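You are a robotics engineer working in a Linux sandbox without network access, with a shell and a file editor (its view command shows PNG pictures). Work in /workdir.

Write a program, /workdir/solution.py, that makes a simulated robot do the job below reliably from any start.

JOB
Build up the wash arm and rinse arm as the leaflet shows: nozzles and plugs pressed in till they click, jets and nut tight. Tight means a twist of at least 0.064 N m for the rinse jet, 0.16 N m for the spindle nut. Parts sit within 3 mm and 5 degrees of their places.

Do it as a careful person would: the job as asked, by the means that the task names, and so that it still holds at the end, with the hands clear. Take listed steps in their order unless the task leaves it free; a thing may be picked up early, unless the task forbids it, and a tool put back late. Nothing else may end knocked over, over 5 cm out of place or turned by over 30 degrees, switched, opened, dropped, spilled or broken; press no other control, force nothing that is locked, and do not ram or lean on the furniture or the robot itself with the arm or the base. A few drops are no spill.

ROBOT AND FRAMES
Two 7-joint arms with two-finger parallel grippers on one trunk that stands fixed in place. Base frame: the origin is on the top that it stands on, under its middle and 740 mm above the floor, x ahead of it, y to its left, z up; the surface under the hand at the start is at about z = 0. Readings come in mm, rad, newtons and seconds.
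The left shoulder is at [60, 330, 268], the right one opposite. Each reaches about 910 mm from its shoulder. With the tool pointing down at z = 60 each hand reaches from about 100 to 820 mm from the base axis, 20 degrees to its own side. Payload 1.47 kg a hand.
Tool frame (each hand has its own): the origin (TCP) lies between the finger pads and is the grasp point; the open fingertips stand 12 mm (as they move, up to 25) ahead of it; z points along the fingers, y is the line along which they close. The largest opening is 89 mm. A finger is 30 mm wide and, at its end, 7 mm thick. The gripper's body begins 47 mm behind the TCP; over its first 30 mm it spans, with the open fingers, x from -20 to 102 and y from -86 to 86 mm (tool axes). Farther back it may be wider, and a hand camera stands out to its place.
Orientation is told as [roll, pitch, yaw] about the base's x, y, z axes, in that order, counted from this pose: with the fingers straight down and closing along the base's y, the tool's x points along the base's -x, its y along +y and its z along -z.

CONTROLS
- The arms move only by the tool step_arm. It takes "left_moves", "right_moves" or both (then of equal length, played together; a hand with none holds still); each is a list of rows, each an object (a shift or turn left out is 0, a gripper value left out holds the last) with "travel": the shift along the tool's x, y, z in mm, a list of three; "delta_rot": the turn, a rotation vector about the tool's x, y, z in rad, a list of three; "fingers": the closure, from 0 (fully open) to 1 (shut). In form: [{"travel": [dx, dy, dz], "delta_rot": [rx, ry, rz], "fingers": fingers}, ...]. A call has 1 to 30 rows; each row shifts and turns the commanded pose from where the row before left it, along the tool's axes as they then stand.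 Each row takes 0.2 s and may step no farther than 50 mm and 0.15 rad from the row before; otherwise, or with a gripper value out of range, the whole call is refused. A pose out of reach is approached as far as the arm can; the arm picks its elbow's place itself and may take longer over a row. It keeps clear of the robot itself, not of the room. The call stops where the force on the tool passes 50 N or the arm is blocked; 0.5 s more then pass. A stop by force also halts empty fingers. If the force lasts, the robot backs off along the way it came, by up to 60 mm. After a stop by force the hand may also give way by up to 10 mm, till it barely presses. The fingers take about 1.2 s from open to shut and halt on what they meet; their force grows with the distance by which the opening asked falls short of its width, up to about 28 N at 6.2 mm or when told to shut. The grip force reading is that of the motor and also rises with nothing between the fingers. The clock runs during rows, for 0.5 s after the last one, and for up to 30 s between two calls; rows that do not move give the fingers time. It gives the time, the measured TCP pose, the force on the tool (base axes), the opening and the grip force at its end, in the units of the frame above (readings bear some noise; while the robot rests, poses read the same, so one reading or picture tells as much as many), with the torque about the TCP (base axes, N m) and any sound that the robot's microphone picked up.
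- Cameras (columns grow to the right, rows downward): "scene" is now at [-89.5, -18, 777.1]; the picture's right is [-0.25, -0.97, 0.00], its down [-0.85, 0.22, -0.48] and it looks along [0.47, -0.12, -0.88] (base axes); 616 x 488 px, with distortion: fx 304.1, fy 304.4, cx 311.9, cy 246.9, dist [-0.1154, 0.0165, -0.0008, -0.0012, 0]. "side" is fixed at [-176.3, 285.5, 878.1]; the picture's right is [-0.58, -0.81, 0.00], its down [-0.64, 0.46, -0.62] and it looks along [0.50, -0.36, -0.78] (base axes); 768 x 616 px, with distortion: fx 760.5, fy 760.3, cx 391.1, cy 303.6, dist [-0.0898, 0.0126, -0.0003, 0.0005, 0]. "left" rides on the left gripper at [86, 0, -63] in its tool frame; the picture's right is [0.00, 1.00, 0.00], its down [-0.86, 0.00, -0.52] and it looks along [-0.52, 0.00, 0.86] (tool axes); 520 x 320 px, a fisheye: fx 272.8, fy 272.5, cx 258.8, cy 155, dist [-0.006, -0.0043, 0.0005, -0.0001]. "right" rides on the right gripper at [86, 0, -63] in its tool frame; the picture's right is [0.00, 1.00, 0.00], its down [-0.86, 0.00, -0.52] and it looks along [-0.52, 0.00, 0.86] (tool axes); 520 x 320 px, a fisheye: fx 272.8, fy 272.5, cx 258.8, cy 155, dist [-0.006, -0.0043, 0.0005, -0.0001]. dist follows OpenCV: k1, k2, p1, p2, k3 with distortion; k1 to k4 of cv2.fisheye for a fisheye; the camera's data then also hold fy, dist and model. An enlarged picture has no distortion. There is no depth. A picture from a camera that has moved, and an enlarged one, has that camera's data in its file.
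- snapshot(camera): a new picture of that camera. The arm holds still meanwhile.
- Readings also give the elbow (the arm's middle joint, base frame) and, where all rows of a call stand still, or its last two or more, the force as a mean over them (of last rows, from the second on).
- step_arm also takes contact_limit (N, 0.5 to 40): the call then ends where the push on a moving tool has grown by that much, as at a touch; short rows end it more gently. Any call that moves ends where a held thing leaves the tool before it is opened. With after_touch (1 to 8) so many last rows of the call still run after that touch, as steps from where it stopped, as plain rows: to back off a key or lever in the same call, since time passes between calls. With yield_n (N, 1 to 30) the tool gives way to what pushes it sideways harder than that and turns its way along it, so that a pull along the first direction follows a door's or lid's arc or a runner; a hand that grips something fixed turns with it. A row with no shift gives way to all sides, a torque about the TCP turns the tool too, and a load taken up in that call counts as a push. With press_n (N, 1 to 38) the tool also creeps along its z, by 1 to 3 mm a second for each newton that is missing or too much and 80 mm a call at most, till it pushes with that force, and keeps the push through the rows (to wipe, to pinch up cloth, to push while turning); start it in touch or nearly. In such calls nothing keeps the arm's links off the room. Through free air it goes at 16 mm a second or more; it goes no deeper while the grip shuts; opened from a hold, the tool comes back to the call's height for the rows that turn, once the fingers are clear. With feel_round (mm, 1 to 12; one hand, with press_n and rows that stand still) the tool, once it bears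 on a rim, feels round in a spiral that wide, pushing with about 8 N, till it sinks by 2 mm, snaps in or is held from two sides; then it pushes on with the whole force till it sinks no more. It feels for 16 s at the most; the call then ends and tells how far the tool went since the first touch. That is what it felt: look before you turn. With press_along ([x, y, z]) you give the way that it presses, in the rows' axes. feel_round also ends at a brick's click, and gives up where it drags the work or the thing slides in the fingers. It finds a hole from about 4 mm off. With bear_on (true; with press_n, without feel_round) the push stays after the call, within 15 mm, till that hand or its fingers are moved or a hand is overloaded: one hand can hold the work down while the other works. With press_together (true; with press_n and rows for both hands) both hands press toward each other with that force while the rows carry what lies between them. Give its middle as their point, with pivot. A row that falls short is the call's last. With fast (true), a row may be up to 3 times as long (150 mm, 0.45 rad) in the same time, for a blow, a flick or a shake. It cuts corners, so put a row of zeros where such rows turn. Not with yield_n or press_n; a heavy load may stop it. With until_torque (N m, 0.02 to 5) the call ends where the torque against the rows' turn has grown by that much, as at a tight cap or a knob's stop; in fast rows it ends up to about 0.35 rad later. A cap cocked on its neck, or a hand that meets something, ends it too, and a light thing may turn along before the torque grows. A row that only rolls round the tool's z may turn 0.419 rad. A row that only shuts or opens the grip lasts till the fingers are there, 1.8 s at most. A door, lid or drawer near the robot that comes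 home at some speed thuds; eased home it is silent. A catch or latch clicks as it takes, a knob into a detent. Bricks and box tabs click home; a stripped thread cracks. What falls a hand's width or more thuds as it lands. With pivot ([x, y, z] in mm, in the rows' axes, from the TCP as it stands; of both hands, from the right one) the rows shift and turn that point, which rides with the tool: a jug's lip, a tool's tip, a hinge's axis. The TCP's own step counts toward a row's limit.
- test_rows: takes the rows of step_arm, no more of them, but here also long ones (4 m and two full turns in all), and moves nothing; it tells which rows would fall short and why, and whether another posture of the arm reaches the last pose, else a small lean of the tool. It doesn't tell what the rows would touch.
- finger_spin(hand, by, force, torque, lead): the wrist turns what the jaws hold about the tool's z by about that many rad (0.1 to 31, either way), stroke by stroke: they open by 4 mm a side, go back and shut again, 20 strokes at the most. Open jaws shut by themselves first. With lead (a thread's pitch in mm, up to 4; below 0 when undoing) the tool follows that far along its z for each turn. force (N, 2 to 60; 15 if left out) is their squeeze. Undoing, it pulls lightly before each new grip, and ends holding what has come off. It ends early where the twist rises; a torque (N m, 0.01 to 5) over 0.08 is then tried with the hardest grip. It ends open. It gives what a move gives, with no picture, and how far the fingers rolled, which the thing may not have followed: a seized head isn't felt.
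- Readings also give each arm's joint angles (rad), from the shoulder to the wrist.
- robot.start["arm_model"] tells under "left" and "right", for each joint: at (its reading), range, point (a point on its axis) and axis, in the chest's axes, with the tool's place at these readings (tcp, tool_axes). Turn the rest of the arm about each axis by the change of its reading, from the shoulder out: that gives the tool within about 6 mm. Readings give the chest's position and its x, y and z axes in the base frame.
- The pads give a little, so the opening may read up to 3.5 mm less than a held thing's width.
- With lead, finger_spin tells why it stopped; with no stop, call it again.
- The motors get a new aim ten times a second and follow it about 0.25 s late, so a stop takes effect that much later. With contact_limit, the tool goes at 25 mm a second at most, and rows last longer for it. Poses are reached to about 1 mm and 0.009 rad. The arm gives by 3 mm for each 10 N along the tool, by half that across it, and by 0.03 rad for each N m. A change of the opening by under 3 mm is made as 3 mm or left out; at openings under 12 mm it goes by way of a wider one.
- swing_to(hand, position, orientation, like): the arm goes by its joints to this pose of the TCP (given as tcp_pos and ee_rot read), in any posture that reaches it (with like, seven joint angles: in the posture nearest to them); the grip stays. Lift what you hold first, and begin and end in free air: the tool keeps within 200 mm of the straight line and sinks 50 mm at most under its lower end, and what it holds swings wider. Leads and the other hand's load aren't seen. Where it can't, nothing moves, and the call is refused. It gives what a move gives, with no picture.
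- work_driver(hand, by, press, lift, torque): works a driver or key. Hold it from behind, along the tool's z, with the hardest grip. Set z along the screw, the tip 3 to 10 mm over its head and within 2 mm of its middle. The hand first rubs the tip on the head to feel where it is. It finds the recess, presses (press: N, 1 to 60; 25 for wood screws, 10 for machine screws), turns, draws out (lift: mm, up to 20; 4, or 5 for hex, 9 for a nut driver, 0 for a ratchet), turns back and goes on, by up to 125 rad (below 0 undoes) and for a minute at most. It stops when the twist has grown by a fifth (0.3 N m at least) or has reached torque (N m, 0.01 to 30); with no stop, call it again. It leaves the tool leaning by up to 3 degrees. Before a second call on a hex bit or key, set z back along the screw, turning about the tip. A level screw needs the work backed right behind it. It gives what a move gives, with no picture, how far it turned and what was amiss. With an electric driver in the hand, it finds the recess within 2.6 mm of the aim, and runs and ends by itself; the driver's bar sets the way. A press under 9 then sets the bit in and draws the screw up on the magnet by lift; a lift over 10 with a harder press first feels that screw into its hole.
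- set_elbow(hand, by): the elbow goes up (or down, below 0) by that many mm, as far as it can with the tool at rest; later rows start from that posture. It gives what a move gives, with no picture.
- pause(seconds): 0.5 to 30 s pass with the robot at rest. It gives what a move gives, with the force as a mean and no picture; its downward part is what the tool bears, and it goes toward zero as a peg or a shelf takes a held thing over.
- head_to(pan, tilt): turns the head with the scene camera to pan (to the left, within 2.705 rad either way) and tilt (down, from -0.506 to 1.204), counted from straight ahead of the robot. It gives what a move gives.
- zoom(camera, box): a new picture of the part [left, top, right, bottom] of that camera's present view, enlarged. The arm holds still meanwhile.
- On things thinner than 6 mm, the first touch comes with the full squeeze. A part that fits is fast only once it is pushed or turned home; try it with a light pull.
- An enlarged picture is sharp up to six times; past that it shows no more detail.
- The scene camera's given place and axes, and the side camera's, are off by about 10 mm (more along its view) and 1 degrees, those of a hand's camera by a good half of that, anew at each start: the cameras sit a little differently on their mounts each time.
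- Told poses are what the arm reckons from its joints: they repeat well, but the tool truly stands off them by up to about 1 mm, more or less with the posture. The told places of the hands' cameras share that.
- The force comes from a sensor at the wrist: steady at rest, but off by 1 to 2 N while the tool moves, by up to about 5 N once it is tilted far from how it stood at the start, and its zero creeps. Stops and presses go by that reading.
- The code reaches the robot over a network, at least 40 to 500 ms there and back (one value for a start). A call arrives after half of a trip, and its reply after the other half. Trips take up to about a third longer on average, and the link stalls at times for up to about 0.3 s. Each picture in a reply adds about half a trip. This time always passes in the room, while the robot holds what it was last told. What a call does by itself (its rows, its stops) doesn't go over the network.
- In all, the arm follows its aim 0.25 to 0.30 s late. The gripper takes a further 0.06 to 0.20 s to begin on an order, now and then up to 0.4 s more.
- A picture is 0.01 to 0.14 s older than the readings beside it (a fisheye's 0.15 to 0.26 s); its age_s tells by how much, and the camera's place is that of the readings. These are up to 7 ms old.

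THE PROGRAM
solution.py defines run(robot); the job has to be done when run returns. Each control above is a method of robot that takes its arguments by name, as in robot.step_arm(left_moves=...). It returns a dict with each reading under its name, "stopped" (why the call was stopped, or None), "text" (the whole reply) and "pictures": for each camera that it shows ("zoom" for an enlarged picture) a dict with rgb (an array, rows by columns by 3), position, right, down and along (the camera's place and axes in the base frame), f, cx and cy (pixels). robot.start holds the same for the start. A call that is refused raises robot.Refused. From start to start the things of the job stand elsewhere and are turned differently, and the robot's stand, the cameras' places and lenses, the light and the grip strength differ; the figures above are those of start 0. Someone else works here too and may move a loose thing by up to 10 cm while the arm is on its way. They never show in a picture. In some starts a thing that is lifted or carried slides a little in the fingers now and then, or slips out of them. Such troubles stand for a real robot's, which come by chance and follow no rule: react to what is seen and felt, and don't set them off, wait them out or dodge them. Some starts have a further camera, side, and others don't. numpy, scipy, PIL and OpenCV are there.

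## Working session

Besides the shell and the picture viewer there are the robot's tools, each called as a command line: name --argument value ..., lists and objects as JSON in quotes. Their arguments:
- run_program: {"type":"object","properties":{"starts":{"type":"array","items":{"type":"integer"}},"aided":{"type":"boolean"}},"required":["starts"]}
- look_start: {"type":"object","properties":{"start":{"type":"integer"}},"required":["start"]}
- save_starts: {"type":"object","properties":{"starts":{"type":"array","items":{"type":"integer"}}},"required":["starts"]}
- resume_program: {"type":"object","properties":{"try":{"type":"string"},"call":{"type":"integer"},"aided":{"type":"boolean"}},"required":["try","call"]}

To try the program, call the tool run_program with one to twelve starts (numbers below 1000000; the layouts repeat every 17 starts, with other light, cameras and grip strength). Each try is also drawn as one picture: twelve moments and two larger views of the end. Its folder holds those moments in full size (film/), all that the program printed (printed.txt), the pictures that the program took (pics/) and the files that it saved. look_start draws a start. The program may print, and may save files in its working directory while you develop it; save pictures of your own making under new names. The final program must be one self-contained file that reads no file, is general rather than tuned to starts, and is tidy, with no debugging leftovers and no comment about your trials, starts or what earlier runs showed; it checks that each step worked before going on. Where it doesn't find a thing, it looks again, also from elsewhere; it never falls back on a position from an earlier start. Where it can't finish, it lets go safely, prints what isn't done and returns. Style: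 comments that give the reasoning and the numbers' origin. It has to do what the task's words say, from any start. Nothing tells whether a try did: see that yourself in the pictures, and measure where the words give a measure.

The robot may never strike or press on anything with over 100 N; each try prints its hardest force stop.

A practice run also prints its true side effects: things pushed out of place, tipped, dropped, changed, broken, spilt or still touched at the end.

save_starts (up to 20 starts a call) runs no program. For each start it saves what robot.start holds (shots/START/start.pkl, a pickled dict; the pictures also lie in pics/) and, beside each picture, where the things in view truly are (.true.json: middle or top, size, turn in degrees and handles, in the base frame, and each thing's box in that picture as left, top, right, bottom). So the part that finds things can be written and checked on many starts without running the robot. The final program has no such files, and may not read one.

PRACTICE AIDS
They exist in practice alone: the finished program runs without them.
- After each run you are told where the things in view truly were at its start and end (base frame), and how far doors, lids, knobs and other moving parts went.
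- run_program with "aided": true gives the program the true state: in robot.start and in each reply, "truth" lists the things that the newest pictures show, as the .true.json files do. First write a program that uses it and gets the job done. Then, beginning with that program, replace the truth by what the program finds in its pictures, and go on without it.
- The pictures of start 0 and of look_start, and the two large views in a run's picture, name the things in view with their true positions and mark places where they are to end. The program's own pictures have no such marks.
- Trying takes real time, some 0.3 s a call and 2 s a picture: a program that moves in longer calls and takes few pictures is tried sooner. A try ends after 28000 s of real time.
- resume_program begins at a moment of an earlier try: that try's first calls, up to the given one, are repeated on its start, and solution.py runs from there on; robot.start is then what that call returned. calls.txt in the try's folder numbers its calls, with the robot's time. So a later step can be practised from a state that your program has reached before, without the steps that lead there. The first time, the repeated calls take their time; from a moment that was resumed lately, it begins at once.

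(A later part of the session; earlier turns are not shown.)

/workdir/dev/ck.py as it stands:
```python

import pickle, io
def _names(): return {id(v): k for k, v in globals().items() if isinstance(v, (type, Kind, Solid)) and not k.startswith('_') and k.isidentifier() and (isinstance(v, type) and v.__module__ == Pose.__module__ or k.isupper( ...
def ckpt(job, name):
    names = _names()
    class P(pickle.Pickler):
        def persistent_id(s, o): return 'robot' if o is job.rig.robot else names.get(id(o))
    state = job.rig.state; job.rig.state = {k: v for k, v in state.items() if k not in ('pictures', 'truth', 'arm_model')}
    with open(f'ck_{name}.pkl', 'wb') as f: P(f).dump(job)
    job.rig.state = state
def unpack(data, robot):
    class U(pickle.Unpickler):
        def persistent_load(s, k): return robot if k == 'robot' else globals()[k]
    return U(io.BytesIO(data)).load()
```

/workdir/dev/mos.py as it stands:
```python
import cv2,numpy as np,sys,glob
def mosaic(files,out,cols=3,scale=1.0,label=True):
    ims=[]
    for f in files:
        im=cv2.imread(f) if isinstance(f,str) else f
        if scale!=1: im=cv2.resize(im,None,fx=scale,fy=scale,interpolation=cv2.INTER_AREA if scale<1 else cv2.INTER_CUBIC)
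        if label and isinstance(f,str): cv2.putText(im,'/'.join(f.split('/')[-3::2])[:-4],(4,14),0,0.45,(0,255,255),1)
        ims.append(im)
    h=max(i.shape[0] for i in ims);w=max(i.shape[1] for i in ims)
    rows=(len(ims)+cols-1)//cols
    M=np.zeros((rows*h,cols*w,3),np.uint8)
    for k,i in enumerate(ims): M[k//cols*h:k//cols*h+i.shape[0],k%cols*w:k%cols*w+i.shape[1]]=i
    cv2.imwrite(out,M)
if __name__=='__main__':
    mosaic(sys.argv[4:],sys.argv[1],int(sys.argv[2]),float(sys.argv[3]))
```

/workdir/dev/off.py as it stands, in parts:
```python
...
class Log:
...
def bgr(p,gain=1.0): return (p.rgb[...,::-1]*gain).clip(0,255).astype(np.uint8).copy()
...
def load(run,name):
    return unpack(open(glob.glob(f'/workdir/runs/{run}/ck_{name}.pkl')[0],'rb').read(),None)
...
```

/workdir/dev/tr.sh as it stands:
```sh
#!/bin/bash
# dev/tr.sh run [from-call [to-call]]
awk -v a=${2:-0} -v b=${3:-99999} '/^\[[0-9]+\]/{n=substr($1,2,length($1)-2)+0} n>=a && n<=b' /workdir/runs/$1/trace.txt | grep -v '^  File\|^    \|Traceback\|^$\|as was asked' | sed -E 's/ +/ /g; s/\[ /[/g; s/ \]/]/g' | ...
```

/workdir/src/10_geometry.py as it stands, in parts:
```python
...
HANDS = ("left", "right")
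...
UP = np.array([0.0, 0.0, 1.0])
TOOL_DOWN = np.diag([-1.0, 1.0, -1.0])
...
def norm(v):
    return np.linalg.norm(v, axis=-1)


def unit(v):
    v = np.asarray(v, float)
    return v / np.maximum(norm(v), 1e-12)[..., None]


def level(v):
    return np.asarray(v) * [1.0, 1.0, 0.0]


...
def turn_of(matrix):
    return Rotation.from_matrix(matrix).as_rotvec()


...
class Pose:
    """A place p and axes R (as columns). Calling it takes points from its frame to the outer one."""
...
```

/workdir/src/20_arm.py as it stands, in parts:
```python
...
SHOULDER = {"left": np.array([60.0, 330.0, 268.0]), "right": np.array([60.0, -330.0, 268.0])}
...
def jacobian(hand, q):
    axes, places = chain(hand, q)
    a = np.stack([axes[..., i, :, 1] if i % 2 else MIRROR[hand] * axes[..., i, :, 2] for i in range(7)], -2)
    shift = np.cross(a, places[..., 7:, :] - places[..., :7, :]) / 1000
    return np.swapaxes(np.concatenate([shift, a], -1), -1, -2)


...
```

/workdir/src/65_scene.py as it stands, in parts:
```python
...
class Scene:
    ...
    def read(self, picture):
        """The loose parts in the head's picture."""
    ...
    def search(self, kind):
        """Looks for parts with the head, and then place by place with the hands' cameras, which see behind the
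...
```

```bash
cd /workdir && t() { n=$(grep "TROUBLE" runs/$1/trace.txt | sed -n "$2p" | sed -E 's/\[([0-9]+)\].*/\1/'); W=${W:-170} dev/tr.sh $1 $((n-$3)) $((n+$4)); echo; }; declare -f t > dev/t.sh; t 030_start5 1 30 35;  t 030_start5 2 25 25; t 030_start6 3 32 22
```

```text
[550] refit nozzle[454.8 155.2 23.8] t0 a-120 s0.97 by [0.5 0.33 -0.] [-0.03 -0.03 -0.27] 1.0 pic 87
[552] take right nozzle[455.3 155.6 23.7] t0 a-120 s0.97 lean 0.0 (0, 0, 20.8) spot [0. 0. 22.5] 32.8 1.73
[556] refit nozzle[455.3 155.6 23.7] t0 a-120 s0.97 by [-0.55 0.33 0.] [-0.05 -0.06 0.18] 0.88 pic 88
[558] touched False False -0.55 [0.56 -0.04 -0.55]
[560] grip 20.9 20.8 27.7 [-0.62 0.12 -0.35]
[562] take left wash[368.3 51. 69.4] t0 a89 s0.87 lean 0.0 (0, 0, 35.6) spot [-178. 0. 18.05] 55.6 1.56
[565] take left wash[368.3 51. 69.4] t0 a89 s0.87 lean 0.0 (0, 0, 35.6) spot [-178. 0. 18.05] 55.6 1.56
[571] refit wash[368.3 51. 69.4] t0 a89 s0.87 by [-0.33 -0.2 -0.01] [-0.08 -0.06 0.32] 0.8 pic 89
[574] touched False False 0.2 [0. -0.13 0.2]
[576] grip 36.1 35.6 28.1 [1. 0.42 0.74]
[576] swivel [0.29 0.07 0.23]
[579] in hand [-0.13 0.25 -0.54] [0.01 0.03 0.] 0.53 w 20.9 pic 90
[579] slid? [1.15 0.25 -1.87] [0.01 -0.6 0.] 0.58
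[579] TROUBLE wash nozzle at -60 mm Trouble('the wash nozzle has slid in the fingers') None
[584] put down at [484.83 125.26 23.75]
[587] in hand [-0.57 -0.19 -0.13] [-0.02 0.22 -0.] 0.99 w 20.9 pic 91
[588] lower 50.6 -> 8 False [0.83 -0.31 8.13] [-0.3 0.1 -0.3]
[592] lower 8.1 -> -6 True [0.03 -0.51 1.63] [-0.1 0.1 -0.1]
[597] refit nozzle[484.8 125.3 23.8] t0 a-73 s0.97 by [-0.99 -0.52 0.] [0.03 -0.11 0.53] 1.0 pic 92
[604] on seat? [-0.72 -0.96 6.44] 0.16106200336199036 pic 93
[611] refit manifold[369.9 50.4 -0.] t0 a-1 s0.82 by [-0.76 0.58 -0.] [-0.08 -0.1 0.04] 0.85 pic -1
[611] swing wash[368. 50.8 69.4] t0 a89 s0.87 0.3708696034461597 0.8795801095475705
[611] survey manifold[369.9 50.4 -0.] t0 a-1 s0.82 [rinse[225.1 157.8 19.1] t3 a103 s0.86?, spacer[253.9 -64.4 16.] t0 a0 s0.92?, jet[327.4 -324.3 11.] t180 a180 s0.88?, 

[675] press [363.8 -10.8 121.8] [-0.12 0.12 0.52] -0.6 [-0.1 -0.15 0.24]
[676] press [363.9 -10.8 121.6] [-1.27 -1.17 3.7] -0.3 [-0.62 0.03 0.82]
[677] press [364.5 -10.4 121.3] [-1.44 -3.56 8.99] -0.1 [-0.54 0.32 1.54]
[678] press [365.3 -9.9 121.3] [-1.19 -2.81 11.71] 0.0 [-0.64 0.68 2.61]
[679] press [366.3 -9.6 121.] [-0.28 -2.24 14.32] 0.2 [-0.56 0.9 3.07]
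[680] press [366.5 -9.5 120.8] [-2.77 -4.52 20.54] 0.3 [-1.2 1.23 4.8]
[681] press [366.7 -9.3 120.8] [-2.03 -3.7 23.26] 0.1 [-0.8 1.55 6.49]
[682] press [367.2 -8.9 120.7] [-3.73 -5.56 28.92] 0.0 [-1.32 1.92 7.83]
[683] press [367.6 -8.8 120.5] [-3.58 -5.49 31.75] 0.2 [-1.41 2.27 8.67]
[684] press [367.6 -8.8 120.3] [-2.79 -4.48 32.69] 0.5 [-1.35 2.55 9.1]
[685] press [367.8 -8.7 120.4] [-3.19 -5.04 34.79] 0.2 [-0.91 2.49 10.11]
[686] press [367.8 -8.9 120.3] [-2.95 -4.63 37.42] 0.0 [-1.76 2.65 11.61]
[687] press [368. -8.8 120.3] [-3.69 -5.22 39.44] -0.2 [-1.64 0.71 11.75]
[688] press [367.9 -8.9 120.2] [-2.29 -4.11 40.05] 0.0 [-1.35 0.5 12.01]
[688] relax [-2.29 -4.11 40.05] [-1.35 0.5 12.01]
[689] >> heard: snap
[689] relax [3.55 -0.75 11.34] [1.23 -2.03 3.24]
[690] relax [2.72 0.86 4.67] [1.96 -0.14 2.06]
[691] relax [2.57 0.04 3.88] [1.84 -0.64 1.44]
[697] refit nozzle[368.2 -9.3 82.4] t0 a59 s0.91 by [1.29 0.95 0.18] [0.82 -0.13 0.] 0.28 pic 106
[697] TROUBLE wash nozzle at -60 mm Trouble("the wash nozzle isn't where it should be") None
[710] on seat? [2.25 2.22 -0.3] 0.8746976262544236 pic 107
[718] refit manifold[369.9 50.4 -0.] t0 a-1 s0.82 by [0. 1.29 -0.] [-0.08 -0.09 0.03] 0.82 pic -1
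[718] swing wash[368.9 50.6 69.3] t0 a89 s0.87 0.8785371604600906 0.8451399093306842
[718] survey manifold[369.9 50.4 -0.] t0 a-1 s0.82 [rinse[225.6 158.2 18.6] t2 a103 s0.85?, spacer[254.2 -64.2 16.] t0 a0 s0.92?, jet[327.4 -324.3 11.] t180 a180 s0.89?, 
[718] TROUBLE wash nozzle at -60 mm NoWay('neither hand can take the wash nozzle where it is') None

[702] press [371.5 48.3 102.] [-3.96 2.59 34.71] -0.1 [-1.52 -1.84 19.35]
[703] press [371.5 48.2 101.5] [-4.33 2.92 35.52] -0.1 [-1.64 0.54 19.2]
[704] press [371.4 48.2 100.4] [-3.01 3.28 35.15] 0.0 [-1.11 0.43 19.01]
[705] press [371.5 48.2 100.4] [-3.06 1.96 36.44] -0.1 [-1.11 -2.41 21.22]
[706] press [371.7 48.2 100.2] [-3.8 2.74 38.35] 0.1 [-1.3 -1.23 21.35]
[707] press [371.6 48.2 100.] [-3.06 3.28 39.93] -0.2 [-1.14 -0.27 21.83]
[708] press [371.7 48.3 99.6] [-3.54 2.08 41.55] -0.2 [-1.44 -0.27 22.12]
[708] relax [-3.54 2.08 41.55] [-1.44 -0.27 22.12]
[709] relax [6.54 -7.23 12.77] [3.2 3.65 6.3]
[710] relax [8.81 -9.66 4.04] [5.09 4.57 1.87]
[711] relax [7.49 -8.15 3.1] [4.49 2.71 0.66]
[716] press [365.4 53.1 121.] [-0.12 -0.45 1.16] -0.7 [0.56 0.37 0.37]
[717] press [365.7 53.1 120.6] [-1.46 0.83 4.83] -0.3 [-0.05 0.44 1.44]
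[718] press [366.1 52.6 120.4] [-1.39 2.19 8.45] 0.0 [-0.27 -0.18 3.02]
[719] press [366.9 52.4 119.9] [-1.46 1.81 12.69] 0.3 [-0.65 -0.72 5.31]
[720] press [367.8 52.3 119.7] [-1.89 2.76 16.68] 0.4 [-0.76 -1.16 7.13]
[721] press [368.3 52.2 119.7] [-1.81 2.42 20.02] 0.1 [-1.47 -2.01 9.2]
[722] press [368.9 51.8 119.4] [-1.84 3.41 23.46] 0.1 [-1.99 -2.6 10.89]
[723] press [369.5 52.2 119.3] [-1.37 3.56 26.01] 0.0 [-1.79 -3.13 12.7]
[724] press [370.2 51.9 118.7] [-1.76 4.93 29.36] 0.5 [-1.94 -0.52 13.6]
[725] press [371. 51.7 118.6] [-1.19 3.82 32.79] 0.2 [-1.62 -1.35 15.88]
[726] press [371.5 51.6 118.5] [-1.16 5.09 35.87] 0.2 [-1.92 -1.65 17.16]
[727] press [371.7 51.5 118.4] [-1.55 4.07 37.19] 0.4 [-2.04 -1.75 18.23]
[728] press [371.7 51.5 118.5] [-0.89 4.57 39.17] 0.0 [-1.75 -2.26 19.45]
[729] press [371.8 51.7 118.3] [-1.16 3.54 40.] 0.2 [-1.79 -2.31 20.02]
[730] press [371.9 51.7 118.3] [-2.29 4.2 42.57] -0.2 [-2.14 -0.23 21.13]
[730] relax [-2.29 4.2 42.57] [-2.14 -0.23 21.13]
[731] relax [0.77 2.71 15.8] [1.5 3.26 7.06]
[732] relax [2.28 -0.4 5.74] [2.51 2.26 2.34]
[733] relax [1. -0.03 3.44] [2.02 2.5 1.35]
[734] TROUBLE wash nozzle at +100 mm Trouble("the wash nozzle didn't click") None
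[748] on seat? [1.91 -1.76 1.27] 0.8980528667094034 pic 146
[755] refit manifold[370.8 -49.7 0.] t0 a-0 s0.87 by [-0.81 -0.39 0.] [0.06 0. -0.01] 0.77 pic -1
[755] swing wash[369.6 -49.4 69.2] t0 a89 s0.79 -1.752851248885624 0.8925787765471138
[755] survey manifold[370.8 -49.7 0.] t0 a-0 s0.87 [rinse[238.5 -129.8 24.1] t1 a90 s0.88?, plug[254.4 184.7 20.1] t90 a170 s0.98?, spacer[455.4 -215.6 16.] t0 a7 s0.97, 
[755] TROUBLE wash nozzle at +100 mm NoWay('neither hand can take the wash nozzle where it is') None
```

```bash
cd /workdir && . dev/t.sh; W=150 dev/tr.sh 030_start5 640 674 | grep -v "survey"; echo; W=150 dev/tr.sh 030_start6 680 701; cat > dev/snaps.py <<'E'
import sys,glob,re,numpy as np
for f in sorted(glob.glob(f'/workdir/runs/{sys.argv[1]}_start*/trace.txt')):
    out=[];cur=None
    for l in open(f):
        if '=====' in l: seat=l.split('=====')[1].split(' t ')[0].strip()
        m=re.search(r'lower .* -> 0 (\w+) \[(.*?)\]',l)
        if m and ('nozzle' in seat or 'plug' in seat): cur=dict(seat=seat.split()[1][:3]+seat.split()[3],touch=float(m[2].split()[2]),feel='',f=[],snap=None); out.append(cur)
        m=re.search(r'first touch: \[(.*?)\]',l)
        if m and cur: cur['feel']=m[1].replace(' ','')
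        m=re.search(r'press \[(.*?)\] \[(.*?)\]',l)
        if m and cur and cur['snap'] is None: cur['f'].append(np.array(m[2].split(),float))
        if 'heard: snap' in l and cur and cur['snap'] is None: cur['snap']=len(cur['f'])
    print(f.split('/')[-2][4:],' | '.join(f"{c['seat']} t{c['touch']:.1f} {c['feel']} {'S' if c['snap'] is not None else 'no'}{max([x[2] for x in c['f']]+[0]):.0f}" for c in out))
E
python3 dev/snaps.py 030
```

```text
[641] touched False False -0.11 [0.19 -0.01 -0.11]
[643] grip 36.5 35.6 28.3 [1.13 0.14 0.63]
[643] swivel [0.32 0.11 0.32]
[646] in hand [-0.61 -0.23 -0.37] [-0.02 0.13 0.] 0.96 w 20.9 pic 105
[646] refit wash[367.7 50.5 69.3] t0 a89 s0.87 by [1.22 0.07 -0.] [0.01 0. 0.16] 0.85 pic 105
[648] lower 41.3 -> 15 False [-0.72 0.31 14.98] [-0.1 -0.2 -0.3]
[651] lower 15.0 -> 0 True [0.58 0.61 7.68] [0.1 0.2 -0.4]
[652] feel_round ['the right tool went since the first touch: [0.7, 3.3, -3.5]']
[652] press [369.8 -4.9 108.4] [-0.42 -1.08 7.52] 0.0 [0.18 0.51 1.59]
[653] press [370.2 -5. 108.3] [-10.14 -6.72 13.46] 0.2 [-1.74 3.36 2.68]
[654] press [370.3 -5.1 108.1] [-7.64 -5.44 15.49] 0.4 [-1.12 3. 3.46]
[655] press [370.2 -4.9 107.8] [-8.18 -7.02 20.48] 0.3 [-1.55 1.01 5.03]
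[656] press [370.2 -4.9 107.6] [-7.5 -6.49 23.41] 0.2 [-1.79 1.65 6.5]
[657] press [370.5 -4.9 107.1] [-7.89 -5.81 25.5] 0.3 [-1.36 1.72 6.93]
[658] press [370.3 -4.8 105.8] [-7.03 -4.56 27.43] 0.1 [-1.33 2.09 8.34]
[659] press [370.2 -4.4 104.3] [-6.38 -5.32 28.92] 0.0 [-1.72 2.45 9.81]
[660] press [370.3 -4.6 103.4] [-6.13 -5.16 31.33] 0.0 [-1.01 1.98 8.79]
[661] press [370.3 -4.5 102.9] [-6.06 -5.83 32.53] 0.0 [-0.71 2.28 9.49]
[662] press [370.2 -4.5 102.7] [-4.49 -4.14 32.02] -0.1 [-0.47 -0.35 9.21]
[663] press [369.9 -4.5 101.6] [-4.84 -4.06 32.88] 0.0 [-0.47 -0.22 9.35]
[664] press [369.8 -4.5 101.2] [-3.39 -2.74 33.94] -0.3 [-0.84 0.05 10.61]
[665] press [369.8 -4.4 101.2] [-4.14 -3.8 36.6] -0.1 [-0.93 0.1 10.98]
[666] press [369.9 -4.5 101.] [-4.53 -2.66 37.96] 0.1 [-1.28 0.17 11.5]
[667] press [369.9 -4.5 101.] [-3.31 -2.91 39.32] 0.3 [-1.07 0.32 11.59]
[668] press [369.9 -4.4 101.] [-3.9 -3.61 41.47] 0.2 [-1.06 0.6 12.88]
[668] relax [-3.9 -3.61 41.47] [-1.06 0.6 12.88]
[669] relax [6.16 6.93 13.83] [1.96 -2.7 4.93]
[670] relax [6.77 8.13 5.25] [2.23 -2.28 2.03]
[671] relax [5.79 7.33 2.81] [1.87 -1.78 1.]

[680] refit wash[369.4 -50.7 69.1] t0 a90 s0.79 by [0.42 -0.17 0.12] [0.02 0.03 -0.01] 0.8 pic 144
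[682] touched False False -0.46 [-0.04 0.12 -0.46]
[684] grip 36.0 35.6 27.2 [-0.73 -0.39 0.18]
[684] swivel [0.09 -0.04 0.33]
[687] in hand [0.1 -0.05 0.28] [-0.02 -0.27 -0.] 0.91 w 20.4 pic 145
[687] refit wash[369.8 -50.9 69.2] t0 a89 s0.79 by [-0.26 1.41 -0.] [-0.01 -0. -0.51] 0.96 pic 145
[689] lower 39.9 -> 15 False [-0.46 0.39 15.3] [-1.5 0. -0.5]
[691] lower 15.5 -> 0 True [0.34 -0.11 8.6] [-1.5 -0.4 1.1]
[692] feel_round ['the left tool went since the first touch: [-2.5, -1.8, -2.8]']
[692] press [369.1 48.4 109.1] [0.13 -0.18 7.9] 0.9 [0.16 -0.33 3.34]
[693] press [370. 48.4 108.9] [-6. -1.65 14.54] 0.6 [-1.78 1.77 7.15]
[694] press [370.4 48.6 108.4] [-4.53 -0.46 17.13] 0.4 [-1.56 0.89 8.79]
[695] press [371. 48.5 108.] [-4.7 1.66 22.42] 0.5 [-1.5 0.4 11.5]
[696] press [371.5 48.4 107.6] [-6.01 2.75 26.27] 0.3 [-2.62 -0.24 14.07]
[697] press [371.5 48.2 107.2] [-5.74 2.31 29.34] 0.3 [-3.12 -3.53 16.76]
[698] press [371.4 48.5 104.5] [-4.77 2.24 29.16] -0.2 [-2.25 -1.43 16.86]
[699] press [371.1 48.4 103.5] [-3.84 2.97 31.55] 0.0 [-2.23 -1.51 17.46]
[700] press [371.4 48.4 103.2] [-3.92 1.92 32.29] 0.1 [-1.74 -1.3 17.86]
[701] press [371.6 48.2 102.8] [-4.68 1.73 33.46] -0.2 [-1.74 -1.81 19.21]
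start0 noz+60 t8.4 3.8,0.3,-3.2 S43 | noz+100 t8.0 -3.9,-0.5,-3.8 S43 | noz+140 t7.8 0.5,-0.4,-4.9 S26 | noz-60 t8.0 -0.9,0.9,-1.7 S19 | noz-100 t8.1 -2.8,1.8,-3.2 S22 | noz-140 t7.1 -2.5,0.4,-3.6 S21 | plu-180 t6.2  S11 | plu+180 t6.2  S17
start1 
start14 noz+60 t7.9 1.0,2.0,-4.2 S14 | noz+100 t8.0 -5.1,-2.1,-3.2 S40 | noz+140 t7.3 -1.5,3.8,-4.6 S20 | noz-60 t8.4 1.8,2.1,-3.5 S27 | noz-100 t7.2 0.8,-2.4,-4.1 S12 | noz-140 t8.8 3.7,-9.0,-4.0 no41 | noz-140 t7.4 -1.4,-2.1,-1.7 S25 | plu-180 t2.4  S10 | plu+180 t6.3  S18
start15 noz+60 t9.2 -2.7,0.8,-4.1 S23 | noz+100 t8.6 -3.3,-1.5,-4.5 S18 | noz+140 t9.1 -0.5,0.8,-5.2 S14 | noz-60 t8.0 -2.0,-0.5,-3.3 S22 | noz-100 t8.8 -0.4,-2.8,-5.2 S8 | noz-140 t7.3 -2.7,-1.7,-5.4 S41 | plu-180 t6.0  S24 | plu+180 t8.3 -1.7,1.3,-8.7 S12
start2 noz+60 t7.5 0.8,2.7,-4.1 S14 | noz+100 t8.0 -0.4,0.5,-4.1 S18 | noz+140 t6.9  S24 | noz-60 t7.9 -2.2,-0.5,-3.7 S27 | noz-100 t7.8 -2.9,0.3,-3.1 S26
start3 noz+60 t7.5 -1.7,1.4,-4.6 S14 | noz+100 t8.4 -1.9,2.5,-2.9 S22 | noz+140 t8.4 1.3,-1.1,-4.4 S41
start4 noz+60 t10.3 -2.0,-0.5,-3.5 S20 | noz+100 t8.2 -1.6,0.9,-3.2 S25 | noz+140 t9.0 -3.2,-0.8,-4.7 S15 | noz-60 t8.3 -1.2,0.4,-3.2 S20 | noz-100 t8.4 -2.8,0.0,-3.5 S22 | noz-140 t7.3 -2.8,0.5,-4.8 S15 | plu-180 t6.8  S21 | plu+180 t1.3  S9
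start5 noz+60 t8.2 -3.0,1.7,-3.6 S15 | noz+100 t9.2 -1.2,1.7,-2.8 S23 | noz+140 t9.1 -2.7,1.0,-5.2 S16 | noz-60 t7.7 0.7,3.3,-3.5 S41
start6 noz+60 t9.2 0.9,3.4,-3.7 S40 | noz+100 t8.6 -2.5,-1.8,-2.8 no43
start9 noz+60 t8.0 -3.6,0.5,-3.2 S22 | noz+100 t9.0 -1.3,5.3,-3.7 S40 | noz+140 t8.5 -1.6,3.3,-4.2 S13 | noz-60 t7.7 0.9,2.0,-3.7 S15
```

```bash
cd /workdir && cat > /tmp/c.py <<'E'
exec(open('/workdir/dev/off.py').read())
D=[]
for f in sorted(glob.glob('/workdir/runs/030_start*/moves.pkl')):
    M=pickle.load(open(f,'rb'))
    for a,b in zip(M,M[1:]):
        if b[1]=='step_arm' and 'left_moves' in b[2] and 'right_moves' in b[2] and a[1]=='step_arm' and 'left_moves' in a[2] and 'right_moves' in a[2] and not b[3].get('stopped'):
            for h in HANDS:
                def P(r): return Pose(r[h+'_tcp_pos'],Rotation.from_euler('xyz',r[h+'_ee_rot']).as_matrix()@TOOL_DOWN)
                pa,pb=P(a[3]),P(b[3]); cmd=pa.R@sum(np.array(r['travel']) for r in b[2][h+'_moves'])
                F=lambda r:np.r_[r.get(h+'_mean force',r[h+'_contact_force']),r[h+'_torque']]
                D.append((h,np.array(a[3][h+'_joint angles']),cmd,pb.p-pa.p,turn_of(pb.R@pa.R.T),F(b[3])-F(a[3]),pa.p,f[-20:],b[0]))
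print(len(D), M[-5][3].keys())
pickle.dump(D,open('/tmp/D.pkl','wb'))
A=[];y=[]
for h,q,cmd,dp,dr,dF,p,*_ in D:
    J=jacobian(h,q); tau=J.T@dF
    B=J*tau   # 6x7, m or rad per unit compliance
    A.append(B*1000*np.array([1,1,1,.3,.3,.3])[:,None]); y.append(np.r_[dp-cmd,dr*300])
A=np.array(A);y=np.array(y)
from scipy.optimize import nnls
c,_=nnls(A.reshape(-1,7),y.ravel()); print('stiffness',1/np.maximum(c,1e-9)); r=y-A@c
print('rms',y.std(0),'->',r.std(0))
# plain cartesian regression in radial frame
X=[];Y=[]
for h,q,cmd,dp,dr,dF,p,*_ in D:
    u=unit(level(p-SHOULDER[h])); R=np.stack([u,np.cross(UP,u),UP]); X.append(R@dF[:3]); Y.append(np.r_[R@(dp-cmd),R@dr*1000])
X=np.array(X);Y=np.array(Y); C=np.linalg.lstsq(X,Y,rcond=None)[0].T; print(np.round(C,3)); print((Y-X@C.T).std(0))
# inverse regression (force from displacement)
K=np.linalg.lstsq(Y[:,:3],X,rcond=None)[0].T; print(np.round(np.linalg.inv(K),3))
E
python3 /tmp/c.py
```

```text
1020 dict_keys(['stopped', '3.59 times; it has an f, cx and cy of its own', 'truth'])
stiffness [8.32e+02 3.44e+02 4.59e+03 1.00e+09 5.69e+02 1.40e+02 3.99e+01]
rms [0.57 0.46 2.71 0.69 0.62 0.45] -> [0.4  0.37 1.1  0.69 0.91 0.32]
[[ 0.4   0.    0.23]
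 [-0.02  0.15 -0.  ]
 [ 0.32  0.05  0.59]
 [ 0.11  0.    0.08]
 [-1.82 -0.12 -0.85]
 [ 0.02  0.27  0.02]]
[0.36 0.29 0.46 1.8  1.6  1.48]
[[ 0.72  0.05  0.36]
 [-0.    0.61  0.01]
 [ 0.36  0.08  0.62]]
```

```bash
cd /workdir && cat > /tmp/c.py <<'E'
exec(open('/workdir/dev/off.py').read())
from scipy.optimize import nnls
D=pickle.load(open('/tmp/D.pkl','rb'))
# accumulate over sequences to beat the noise
S=[];cur=None
for h in HANDS:
  cur=None
  for d in [d for d in D if d[0]==h]:
    if cur and cur[7]==d[7] and cur[8]==d[8]-1: cur=(h,cur[1],cur[2]+d[2],cur[3]+d[3],cur[4]+d[4],cur[5]+d[5],cur[6],d[7],d[8])
    else: cur=d
    S.append(cur)
for name,DD in (('step',D),('cum',S)):
    A=[];y=[]
    for h,q,cmd,dp,dr,dF,p,*_ in DD:
        J=jacobian(h,q); tau=J.T@dF
        B=(J*tau)*1000*np.array([1,1,1,.3,.3,.3])[:,None]
        E=np.zeros((6,3)); E[0,0]=dF[0];E[1,0]=dF[1];E[2,1]=dF[2];E[3:,2]=dF[3:]*300
        A.append(np.c_[B,E]); y.append(np.r_[dp-cmd,dr*300])
    A=np.array(A);y=np.array(y)
    c,_=nnls(A.reshape(-1,10),y.ravel()); print(name,'stiffness',(1/np.maximum(c[:7],1e-5)).round(),'cart',c[7:].round(3)); r=y-A@c
    print('rms',y.std(0),'->',r.std(0))
    X=[];Y=[]
    for h,q,cmd,dp,dr,dF,p,*_ in DD:
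        u=unit(level(p-SHOULDER[h])); R=np.stack([u,np.cross(UP,u),UP]); X.append(R@dF[:3]); Y.append(np.r_[R@(dp-cmd),R@dr*1000])
    X=np.array(X);Y=np.array(Y); C=np.linalg.lstsq(X,Y,rcond=None)[0].T; print(np.round(C,3)); print((Y-X@C.T).std(0))
    if name=='cum':
        rr=np.array([norm(level(d[6]-SHOULDER[d[0]])) for d in DD])
        for lo,hi in ((250,340),(340,380),(380,420),(420,520)):
            k=(rr>lo)&(rr<hi); C=np.linalg.lstsq(X[k],Y[k],rcond=None)[0].T; print(lo,hi,k.sum(),C[:,2].round(2))
E
python3 /tmp/c.py
```

```text
step stiffness [  4994.   1123.    971.   1045. 100000.    493.    278.] cart [0.06 0.31 0.02]
rms [0.57 0.46 2.71 0.69 0.62 0.45] -> [0.35 0.3  0.4  0.34 0.34 0.31]
[[ 0.4   0.    0.23]
 [-0.02  0.15 -0.  ]
 [ 0.32  0.05  0.59]
 [ 0.11  0.    0.08]
 [-1.82 -0.12 -0.85]
 [ 0.02  0.27  0.02]]
[0.36 0.29 0.46 1.8  1.6  1.48]
cum stiffness [2376. 1242.  528.  733.  428.  659. 1578.] cart [0.13 0.29 0.03]
rms [1.98 2.22 5.09 2.54 1.84 0.95] -> [0.46 0.46 0.53 0.41 0.43 0.41]
[[ 0.56  0.01  0.3 ]
 [-0.01  0.47  0.  ]
 [ 0.32  0.02  0.59]
 [-0.11  0.96  0.04]
 [-2.04  0.02 -0.96]
 [-0.06  0.49  0.01]]
[0.52 0.59 0.71 4.06 2.67 2.84]
250 340 278 [ 0.26  0.    0.5   0.16 -0.7  -0.11]
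340 380 418 [ 0.32 -0.    0.58  0.05 -1.04  0.  ]
380 420 170 [ 0.28  0.02  0.61  0.03 -0.97 -0.01]
420 520 128 [ 0.31 -0.01  0.64 -0.   -0.95  0.02]
```

```bash
cd /workdir && . dev/t.sh; t 030_start0 4 10 30 | grep -v "survey\|swing"; t 030_start0 5 10 30| grep -v "survey\|swing"; t 030_start15 8 10 25| grep -v "survey\|swing"; grep -h "lower .* -> 0 \|spin\|=====" runs/030_start{0,4,14,15}/trace.txt | grep -A4 "===== rinse jet" | grep "lower" | awk '{print $3,$6,$7,$8,$9,$10,$11}' | tr '\n' ';'
```

```text
[1266] touched False False 0.37 [-0.47 0.35 0.37]
[1268] grip 19.1 19.4 28.1 [-0.93 0.13 1.01]
[1268] swivel [-0.07 1.65 0.29]
[1272] in hand [0.39 0.08 0.52] [0.01 0.43 0.] 0.91 w 20.3 pic 183
[1272] refit rinse[370.7 -101. 115.9] t0 a0 s0.84 by [0.82 -1.22 -0.] [-0. 0.01 -0.78] 0.7 pic 183
[1274] lower 40.6 -> 13.5 False [-0. -0.21 13.18] [-0.1 -0.6 0.]
[1275] lower 13.2 -> 0 True [0.2 0.29 5.78] [-0.3 -0.6 0.9]
[1276] STOP finger_spin the grip shut on nothing
[1276] spin 3.665 2 [1.9 0.39 10.58]
[1276] TROUBLE rinse jet at +70 mm Trouble("the rinse jet didn't come tight") None
[1277] in recovery: Dropped('stopped in row 2 (right hand): the held thing left the tool; the commanded pose is now the measured one')
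[1291] on seat? [1.51 2.31 12.96] 0.12745228905899425 pic 184
[1298] refit manifold[370.8 -100.6 0.] t0 a0 s0.84 by [-0.7 -0.96 0.] [-0.04 0.04 -0.02] 0.84 pic -1

[1360] grip 19.1 19.4 27.9 [-0.88 0.99 1.94]
[1360] swivel [-0.01 2.19 0.6]
[1364] in hand [-0.64 0.13 -0.65] [0.01 0.15 -0.] 0.9 w 20.9 pic 199
[1364] refit rinse[371.2 -102.3 115.9] t0 a0 s0.84 by [-0.13 1.23 -0.] [0. 0.01 1.18] 0.56 pic 199
[1367] lower 41.3 -> 13.5 False [-0.22 0.39 13.04] [-0.3 -0.5 -0.1]
[1368] lower 13.0 -> 0 True [0.18 -0.41 3.14] [-0.6 -0.9 0.1]
[1369] STOP finger_spin the grip shut on nothing
[1369] >> heard: thud
[1369] spin 3.491 2 [0.48 0.59 0.64]
[1369] TROUBLE rinse jet at +70 mm Trouble("the rinse jet didn't come tight") None
[1383] on seat? [0.34 1.01 0.58] 0.14622617675577906 pic 200
[1390] refit manifold[370.8 -100.6 0.] t0 a0 s0.84 by [-0.88 -0.93 0.] [-0.05 0.03 0.03] 0.82 pic -1
[1396] inspect [271.95 -388.97 19.] [jet[270.7 -387.3 22.1] t0 a-0 s0.81]
[1396] take right jet[270.7 -387.3 22.1] t0 a-0 s0.81 lean 0.0 (0, 0, 21) spot [0. 0. 21.] 33 2.14

[1565] in hand [-0.81 0.14 -1.18] [0.02 0.39 0.] 0.89 w 20.4 pic 249
[1565] refit rinse[370.2 -0.5 115.6] t0 a-0 s0.68 by [0.55 0.04 0.] [-0. -0. 0.02] 0.84 pic 249
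[1566] lower 39.9 -> 13.5 False [0.13 -0.09 13.35] [-0.8 0.1 -2.]
[1567] lower 13.3 -> 0 True [0.63 0.21 2.65] [-0.3 0.2 -1.2]
[1568] STOP finger_spin the force on the tool passed its limit at 50 N (the readings are from after the stop); the commanded pose is n
[1568] spin 11.694 4 [-0.67 -0.39 -1.35]
[1568] TROUBLE rinse jet at +135 mm Trouble("the rinse jet didn't come tight") None
[1582] on seat? [0.95 -0.1 -3.68] 0.822887996735725 pic 250
[1590] refit manifold[370.4 -0.1 0.] t0 a-0 s0.76 by [-0.45 -0.1 0.] [-0.03 0.03 0.04] 0.86 pic -1
[1590] TROUBLE rinse jet at +135 mm NoWay('neither hand can take the rinse jet where it is') None

13.2 True [0.2 0.29 5.78] [-0.3 -0.6;13.0 True [ 0.18 -0.41 3.14] [-0.6;13.6 True [-0.69 0.9 4.72] [-1.1 -0.2;13.8 True [-0.15 0.09 4.1 ] [-0.1;13.4 True [0.45 0.3 2.68] [ 0.7;13.4 True [-0.38 -0.13 4.52] [-0.5 -0.1;13.6 True [0.1 0.1 5.28] [-0.3 -0.1;13.6 True [-0.08 0.25 4.19] [-0.3 -0.9;13.6 True [ 0.05 -0.24 5.49] [-0.7;13.5 True [-0.26 0.12 3.49] [0.2 0.5;13.0 True [0.14 0.14 4.88] [0.1 0.3;13.5 True [ 0.55 -0.13 4.96] [;13.0 True [0.25 0.07 3.76] [-1.1 -0.3;13.3 True [0.63 0.21 2.65] [-0.3 0.2;
```

```bash
cd /workdir && cat > dev/pics.py <<'E'
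# usage: dev/pics.py size run:i,j,k run:...   -> /tmp/v.png
exec(open('/workdir/dev/off.py').read())
size=int(sys.argv[1]); ims=[]
for a in sys.argv[2:]:
    run,idx=a.split(':'); L=Log(run)
    for i in idx.split(','):
        p=L[int(i)]; im=cv2.resize(bgr(p,1.15),(size,size),interpolation=cv2.INTER_AREA); cv2.putText(im,f'{run[9:]}:{i}',(3,14),0,0.5,(0,255,255),1); ims.append(im)
n=min(len(ims),1600//size); ims+=[ims[0]*0]*(-len(ims)%n)
cv2.imwrite('/tmp/v.png',np.vstack([np.hstack(ims[k:k+n]) for k in range(0,len(ims),n)]))
E
python3 dev/pics.py 380 030_start0:183,184,199,200 030_start15:249,250,251 030_start1:32; python3 - <<'E'
import pickle
for run,cs in (('030_start0',(1276,1369)),('030_start15',(1568,))):
    for m in pickle.load(open(f'/workdir/runs/{run}/moves.pkl','rb')):
        if m[0] in cs: print(m[2]); print('\n'.join(l for l in m[4].splitlines() if not any(k in l for k in ('joint','elbow','chest','head pan','time_s'))))
E
```

```text
{'hand': 'right', 'by': 24, 'force': 15, 'torque': 0.14, 'lead': 1.25}
left_tcp_pos: [235.3, -101.5, 135.4]
left_ee_rot: [0.007, -0.009, 0.0]
left_contact_force: [-1.2, 1.1, 1.7]
left_mean force: [-1.31, 1.04, 1.87]
left_torque: [-0.17, -0.17, 0.04]
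left_gripper_width: 19.1
left_gripper_force: 28.2
right_tcp_pos: [443.4, -102.4, 161.0]
right_ee_rot: [-0.014, 0.007, -2.016]
right_contact_force: [0.0, -0.8, 0.5]
right_mean force: [0.29, -0.98, 1.15]
right_torque: [0.1, -0.08, -0.03]
right_gripper_width: 15.7
right_gripper_force: 27.5
fingers rolled: 3.665
strokes: 2
stopped: the grip shut on nothing
{'hand': 'right', 'by': 24, 'force': 15, 'torque': 0.14, 'lead': 1.25}
left_tcp_pos: [236.5, -102.8, 135.7]
left_ee_rot: [-0.005, 0.0, 0.007]
left_contact_force: [-1.0, 1.3, 1.1]
left_mean force: [-0.99, 1.17, 1.13]
left_torque: [-0.18, -0.12, 0.03]
left_gripper_width: 19.1
left_gripper_force: 27.5
right_tcp_pos: [441.5, -98.6, 151.0]
right_ee_rot: [-0.005, 0.004, -2.18]
right_contact_force: [-0.4, -0.7, 0.3]
right_mean force: [-0.28, -0.54, 0.19]
right_torque: [0.13, -0.05, -0.03]
right_gripper_width: 0.0
right_gripper_force: 22.4
heard: thud
fingers rolled: 3.491
strokes: 2
stopped: the grip shut on nothing
{'hand': 'right', 'by': 24, 'force': 15, 'torque': 0.14, 'lead': 1.25}
left_tcp_pos: [266.6, 0.5, 133.3]
left_ee_rot: [0.0, 0.002, -0.007]
left_contact_force: [-1.8, 0.5, -0.4]
left_mean force: [-0.93, 1.67, 5.3]
left_torque: [-0.13, 0.07, 0.05]
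left_gripper_width: 19.7
left_gripper_force: 28.0
right_tcp_pos: [505.0, -1.4, 149.1]
right_ee_rot: [0.005, 0.007, -2.182]
right_contact_force: [-1.0, -0.2, -1.6]
right_mean force: [-2.11, -0.37, 0.8]
right_torque: [0.01, -0.13, 0.01]
right_gripper_width: 20.4
right_gripper_force: 28.5
stops so far: 1, the hardest at 50 N
stopped: the force on the tool passed its limit at 50 N (the readings are from after the stop); the commanded pose is now the measured one
fingers rolled: 11.694
strokes: 4
```

View /tmp/v.png

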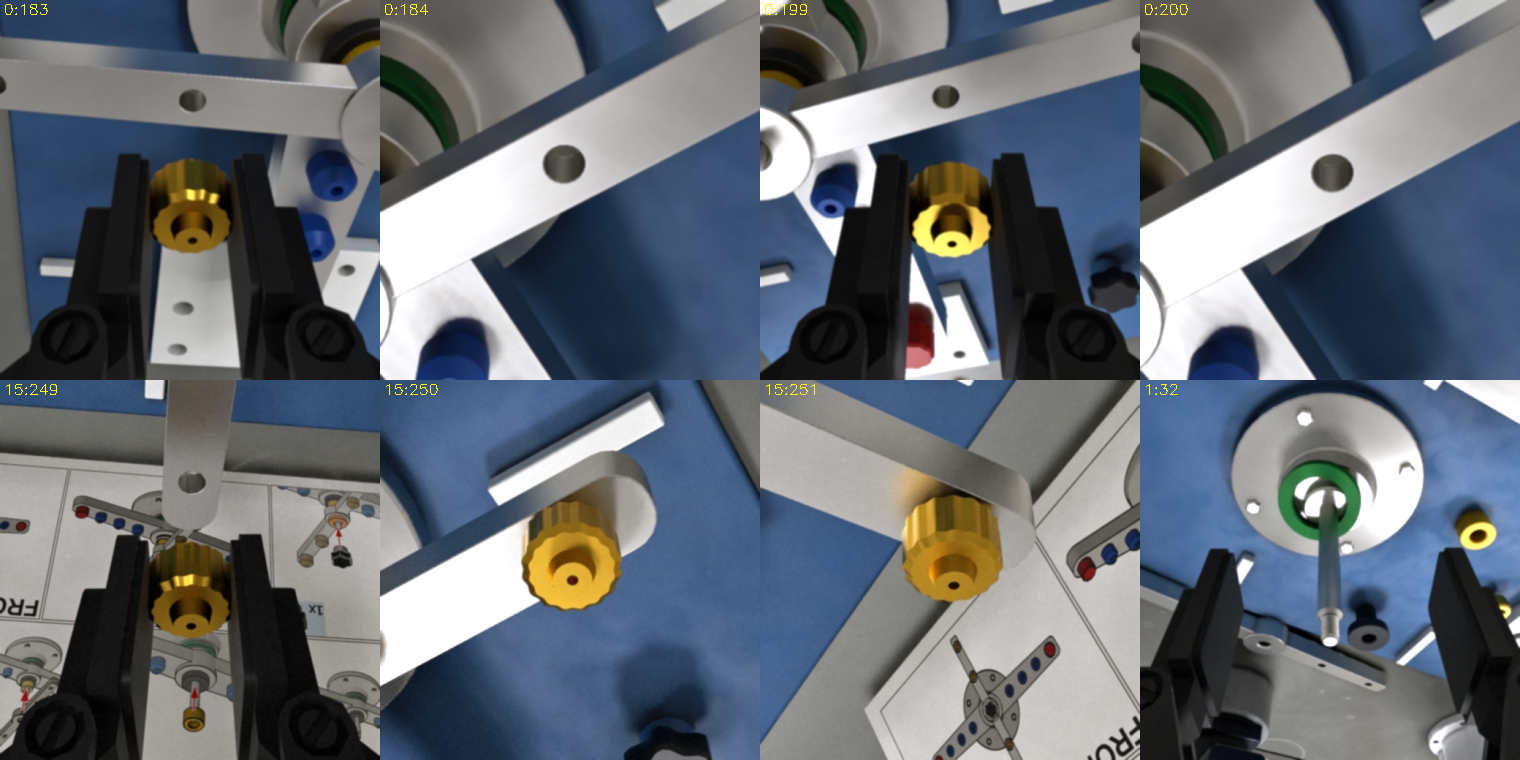

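```bash
cd /workdir && . dev/t.sh; W=330 t 030_start3 2 22 150 | grep -v "swing\|refit manifold" | head -48
```

```text
[742] take right nozzle[275.3 103.8 23.8] t0 a57 s0.97 lean 0.0 (0, 0, 20.8) spot [0. 0. 22.5] 32.8 1.6
[746] refit nozzle[275.3 103.8 23.8] t0 a57 s0.97 by [-0.35 -0.24 0.] [-0.07 -0.02 0.05] 0.9 pic 115
[753] touched False False -1.25 [0.57 0.07 0.15]
[755] grip 20.3 20.8 27.3 [0. 0.39 -0.41]
[757] take left wash[369.1 -1. 69.3] t0 a91 s0.66 lean 0.0 (0, 0, 35.6) spot [-178. 0. 18.05] 55.6 1.41
[760] take left wash[369.1 -1. 69.3] t0 a91 s0.66 lean 0.0 (0, 0, 35.6) spot [-178. 0. 18.05] 55.6 1.41
[763] refit wash[369.1 -1. 69.3] t0 a91 s0.66 by [0.08 -0.04 -0.] [-0.05 0.01 -0.15] 0.2 pic 116
[763] TROUBLE wash nozzle at -60 mm Trouble("the wash arm isn't where it should be") None
[766] put down at [244.46 -45.23 23.75]
[769] in hand [0.38 0.31 0.48] [0.02 -0.12 -0.] 0.73 w 20.3 pic 117
[769] slid? [0.38 0.31 0.48] [0.02 -0.12 -0.] 0.78
[771] lower 50.3 -> 8 False [-0.66 -0.27 8.65] [0.1 0.5 -0.4]
[773] lower 8.6 -> -6 True [0.84 0.13 -0.05] [0.4 0.4 -0.1]
[778] refit nozzle[244.5 -45.2 23.8] t0 a25 s0.97 by [0.96 0.74 0.] [-0.08 0.03 -0.02] 0.84 pic 118
[786] survey manifold[368.6 0.9 0.] t0 a0 s0.75 [rinse[179.3 115.2 15.] t2 a68 s0.84?, spacer[454.1 -180.7 16.] t0 a-17 s0.95, top[378.4 -391.7 4.] t0 a-0 s0.94?, jet[409.1 -405.4 11.] t180 a-180 s0.88?, jet[262.8 -378.3 11.] t180 a180 s0.87?, nut[487.3 -300.8 14.3] t180 a164 s0.86?, nozzle[521.1 354.5 10.4] t90 a-159 s0.80?, pl
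[786] take right nozzle[245.4 -44.5 23.8] t0 a25 s0.97 lean 34.0 (-56, 90, 20.8) spot [-6. -0. 21.] 32.8 2.79
[792] refit nozzle[245.4 -44.5 23.8] t0 a25 s0.97 by [-0.05 0.55 0.01] [0.03 0.02 0.15] 0.95 pic 125
[795] touched True True -1.13 [-0.28 0.32 -1.13]
[797] grip 21.2 20.8 27.9 [-0.07 1.44 1.05]
[799] put down at [274.64 104.74 18.37]
[805] in hand [-0.46 -0.04 -0.42] [0.02 -0.18 -0.02] 0.98 w 20.9 pic 126
[806] lower 59.7 -> 8 False [-0.24 0.22 9.01] [0.4 1.4 -0.6]
[807] lower 9.0 -> -6 True [-0.24 0.12 0.51] [0.5 1.3 -0.2]
[826] inspect [274.64 104.74 18.37] [nozzle[266.5 103.3 19.1] t90 a-88 s0.94]
[826] take left nozzle[266.5 103.3 19.1] t90 a-88 s0.94 lean 0.0 (0, -90, 20.8) spot [0. -0. 15.5] 32.8 0.92
[834] refit nozzle[266.5 103.3 19.1] t90 a-88 s0.94 by [0.91 -0.3 -0.] [0.01 0. 0.65] 0.99 pic 129
[836] touched False False -0.25 [0.08 -0.42 -0.25]
[838] grip 20.0 20.8 28.3 [-0.47 0.24 -0.14]
[840] put down at [244.46 -45.23 18.38]
[843] in hand [0.46 -0.13 0.99] [0. -1.66 -0.02] 0.76 w 20.0 pic 130
[844] lower 60.2 -> 8 False [0.04 -0.17 8.02] [-0.6 0.1 -0.3]
[845] lower 8.0 -> -6 True [-0.16 -0.17 2.92] [-0.6 0.3 0.1]
[858] inspect [244.46 -45.23 18.38] [nozzle[244.1 -44.5 17.7] t91 a-89 s0.89]
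[858] take right nozzle[244.1 -44.5 17.7] t91 a-89 s0.89 lean 1.0 (0, -90, 20.8) spot [0. 0. 16.5] 32.8 0.66
[864] refit nozzle[244.1 -44.5 17.7] t91 a-89 s0.89 by [0.05 0.22 0.] [-0.04 -0.01 -0.71] 0.98 pic 133
[869] touched True True -1.66 [-0.11 -0.29 -1.36]
[871] grip 20.0 20.8 28.0 [-0.89 0.91 0.96]
[873] put down at [274.64 104.74 18.39]
[878] in hand [-0.81 -0.24 -1.16] [0. 0.18 -0.02] 0.89 w 20.0 pic 134
[879] lower 60.2 -> 8 False [-0.34 -0.44 7.81] [-0.1 0.5 -0.5]
[880] lower 7.8 -> -6 True [0.26 0.06 -1.79] [0.1 0.8 -0.4]
[892] inspect [274.64 104.74 18.39] [nozzle[275.9 104.8 18.6] t90 a120 s0.91]
[892] take left nozzle[275.9 104.8 18.6] t90 a120 s0.91 lean 0.0 (0, 90, 20.8) spot [0. -0. 15.5] 32.8 0.64
[896] refit nozzle[275.9 104.8 18.6] t90 a120 s0.91 by [-0.06 -0.37 0.] [-0.08 -0.04 0.18] 0.98 pic 137
[898] touched True True -1.16 [0.17 -0.3 -1.16]
[900] grip 20.0 20.8 28.1 [-0.95 -0.16 1.18]
[902] put down at [244.46 -45.23 18.4]
[905] in hand [-0.12 -0.34 -0.34] [0. 0.73 -0.03] 0.8 w 20.0 pic 138
```

```bash
cd /workdir && grep "swing wash\|refit manifold" runs/030_start3/trace.txt | sed -n '6,14p' | cut -c1-150; ls runs/030_start3 runs/030_start9 runs/030_start5 | grep ck_t | tr '\n' ' '; grep -B1 "TROUBLE.*wash arm isn't" runs/030_start{9,4}/trace.txt | cut -c1-200;  grep -B1 "TROUBLE.*isn't where" runs/030_start{0,3,15,9}/trace.txt | grep refit | cut -c11-200
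```

```text
[352]   swing wash[369.2  -2.   69. ] t0 a90 s0.66 -12.314107074558489 0.849903870837597
[378]   refit manifold[369.2  -2.    0. ] t0 a-0 s0.75 by [-0.57  2.86  0.  ] [ 0.   -0.    0.36] 0.92 pic 72
[556]   refit manifold[368.6   0.9   0. ] t0 a0 s0.75 by [ 0.07 -0.76  0.  ] [-0.08 -0.03 -0.02] 0.82 pic -1
[556]   swing wash[369.   -1.2  69.2] t0 a91 s0.66 -1.0144056055774346 0.8585447112647681
[786]   refit manifold[368.6   0.9   0. ] t0 a0 s0.75 by [ 0.64 -1.47 -0.  ] [-0.04 -0.05 -0.04] 0.82 pic -1
[786]   swing wash[369.1  -1.   69.3] t0 a91 s0.66? -1.6966717526984563 0.8749714455733544
[1119]   refit manifold[368.6   0.9   0. ] t0 a0 s0.75 by [ 0.66 -1.42 -0.  ] [-0.01 -0.05 -0.04] 0.82 pic -1
[1119]   swing wash[369.1  -1.   69.3] t0 a89 s0.66? -0.3765194002750237 0.8545166817888887
[1457]   refit manifold[368.6   0.9   0. ] t0 a0 s0.75 by [ 0.64 -1.46 -0.  ] [-0.02 -0.05 -0.06] 0.81 pic -1
ck_t1109.pkl ck_t1447.pkl ck_t1769.pkl ck_t2089.pkl ck_t2414.pkl ck_t2733.pkl ck_t3054.pkl ck_t546.pkl ck_t763.pkl ck_t579.pkl ck_t697.pkl ck_t718.pkl ck_t733.pkl ck_t749.pkl ck_t764.pkl ck_t780.pkl ck_t795.pkl ck_t1149.pkl ck_t1458.pkl ck_t1752.pkl ck_t2045.pkl ck_t2350.pkl ck_t2367.pkl ck_t2657.pkl ck_t817.pkl runs/030_start9/trace.txt-[817]   refit wash[370.5  -1.4  69.2] t0 a89 s0.84 by [-0.73 -0.01 -0.  ] [-0.11 -0.03  0.49] 0.12 pic 109
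runs/030_start9/trace.txt:[817] TROUBLE wash nozzle at -100 mm Trouble("the wash arm isn't where it should be") None
--
runs/030_start4/trace.txt-[950]   refit wash[305.3 -64.9  69.1] t0 a85 s0.88 by [ 1.93  0.79 -0.  ] [-0.    0.    0.46] 0.37 pic 132
runs/030_start4/trace.txt:[950] TROUBLE end plug at +180 mm Trouble("the wash arm isn't where it was") None
--
runs/030_start4/trace.txt-[1005]   refit wash[305.7 -65.   69.1] t0 a85 s0.88 by [-2.   0.1 -0. ] [ 0.   -0.    0.05] 0.28 pic 145
runs/030_start4/trace.txt:[1005] TROUBLE end plug at +180 mm Trouble("the wash arm isn't where it was") None
tart0/trace.txt-[1113]   refit manifold[ 371.2 -100.7    0. ] t0 a0 s0.84 by [ 1.37  0.79 -0.  ] [ 0.  0. -0.] 0.22 pic 158
tart3/trace.txt-[546]   refit nozzle[420.2 356.9  10.4] t90 a126 s0.52 by [ 0.01  1.65 -0.  ] [-0.   -0.    0.08] 0.09 pic 90
tart3/trace.txt-[763]   refit wash[369.1  -1.   69.3] t0 a91 s0.66 by [ 0.08 -0.04 -0.  ] [-0.05  0.01 -0.15] 0.2 pic 116
tart15/trace.txt-[1285]   refit rinse[137.1 -73.9  16.2] t1 a91 s0.56? by [7.31 1.43 4.24] [-3.62 -1.11  3.72] 0.14 pic 192
tart15/trace.txt-[1301]   refit rinse[137.1 -73.9  16.3] t1 a91 s0.57? by [10.27 -5.63  9.99] [ -3.26 -10.52   0.56] 0.24 pic 200
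tart15/trace.txt-[1318]   refit rinse[137.2 -73.8  15.9] t1 a91 s0.56? by [-0.55  2.36 -0.48] [ 1.12 -6.53  1.47] 0.1 pic 208
tart9/trace.txt-[817]   refit wash[370.5  -1.4  69.2] t0 a89 s0.84 by [-0.73 -0.01 -0.  ] [-0.11 -0.03  0.49] 0.12 pic 109
tart9/trace.txt-[2367]   refit nozzle[485.   59.   18.2] t90 a-60 s0.95 by [0. 0. 0.] [-0.  0.  0.] 0.0 pic 348
```

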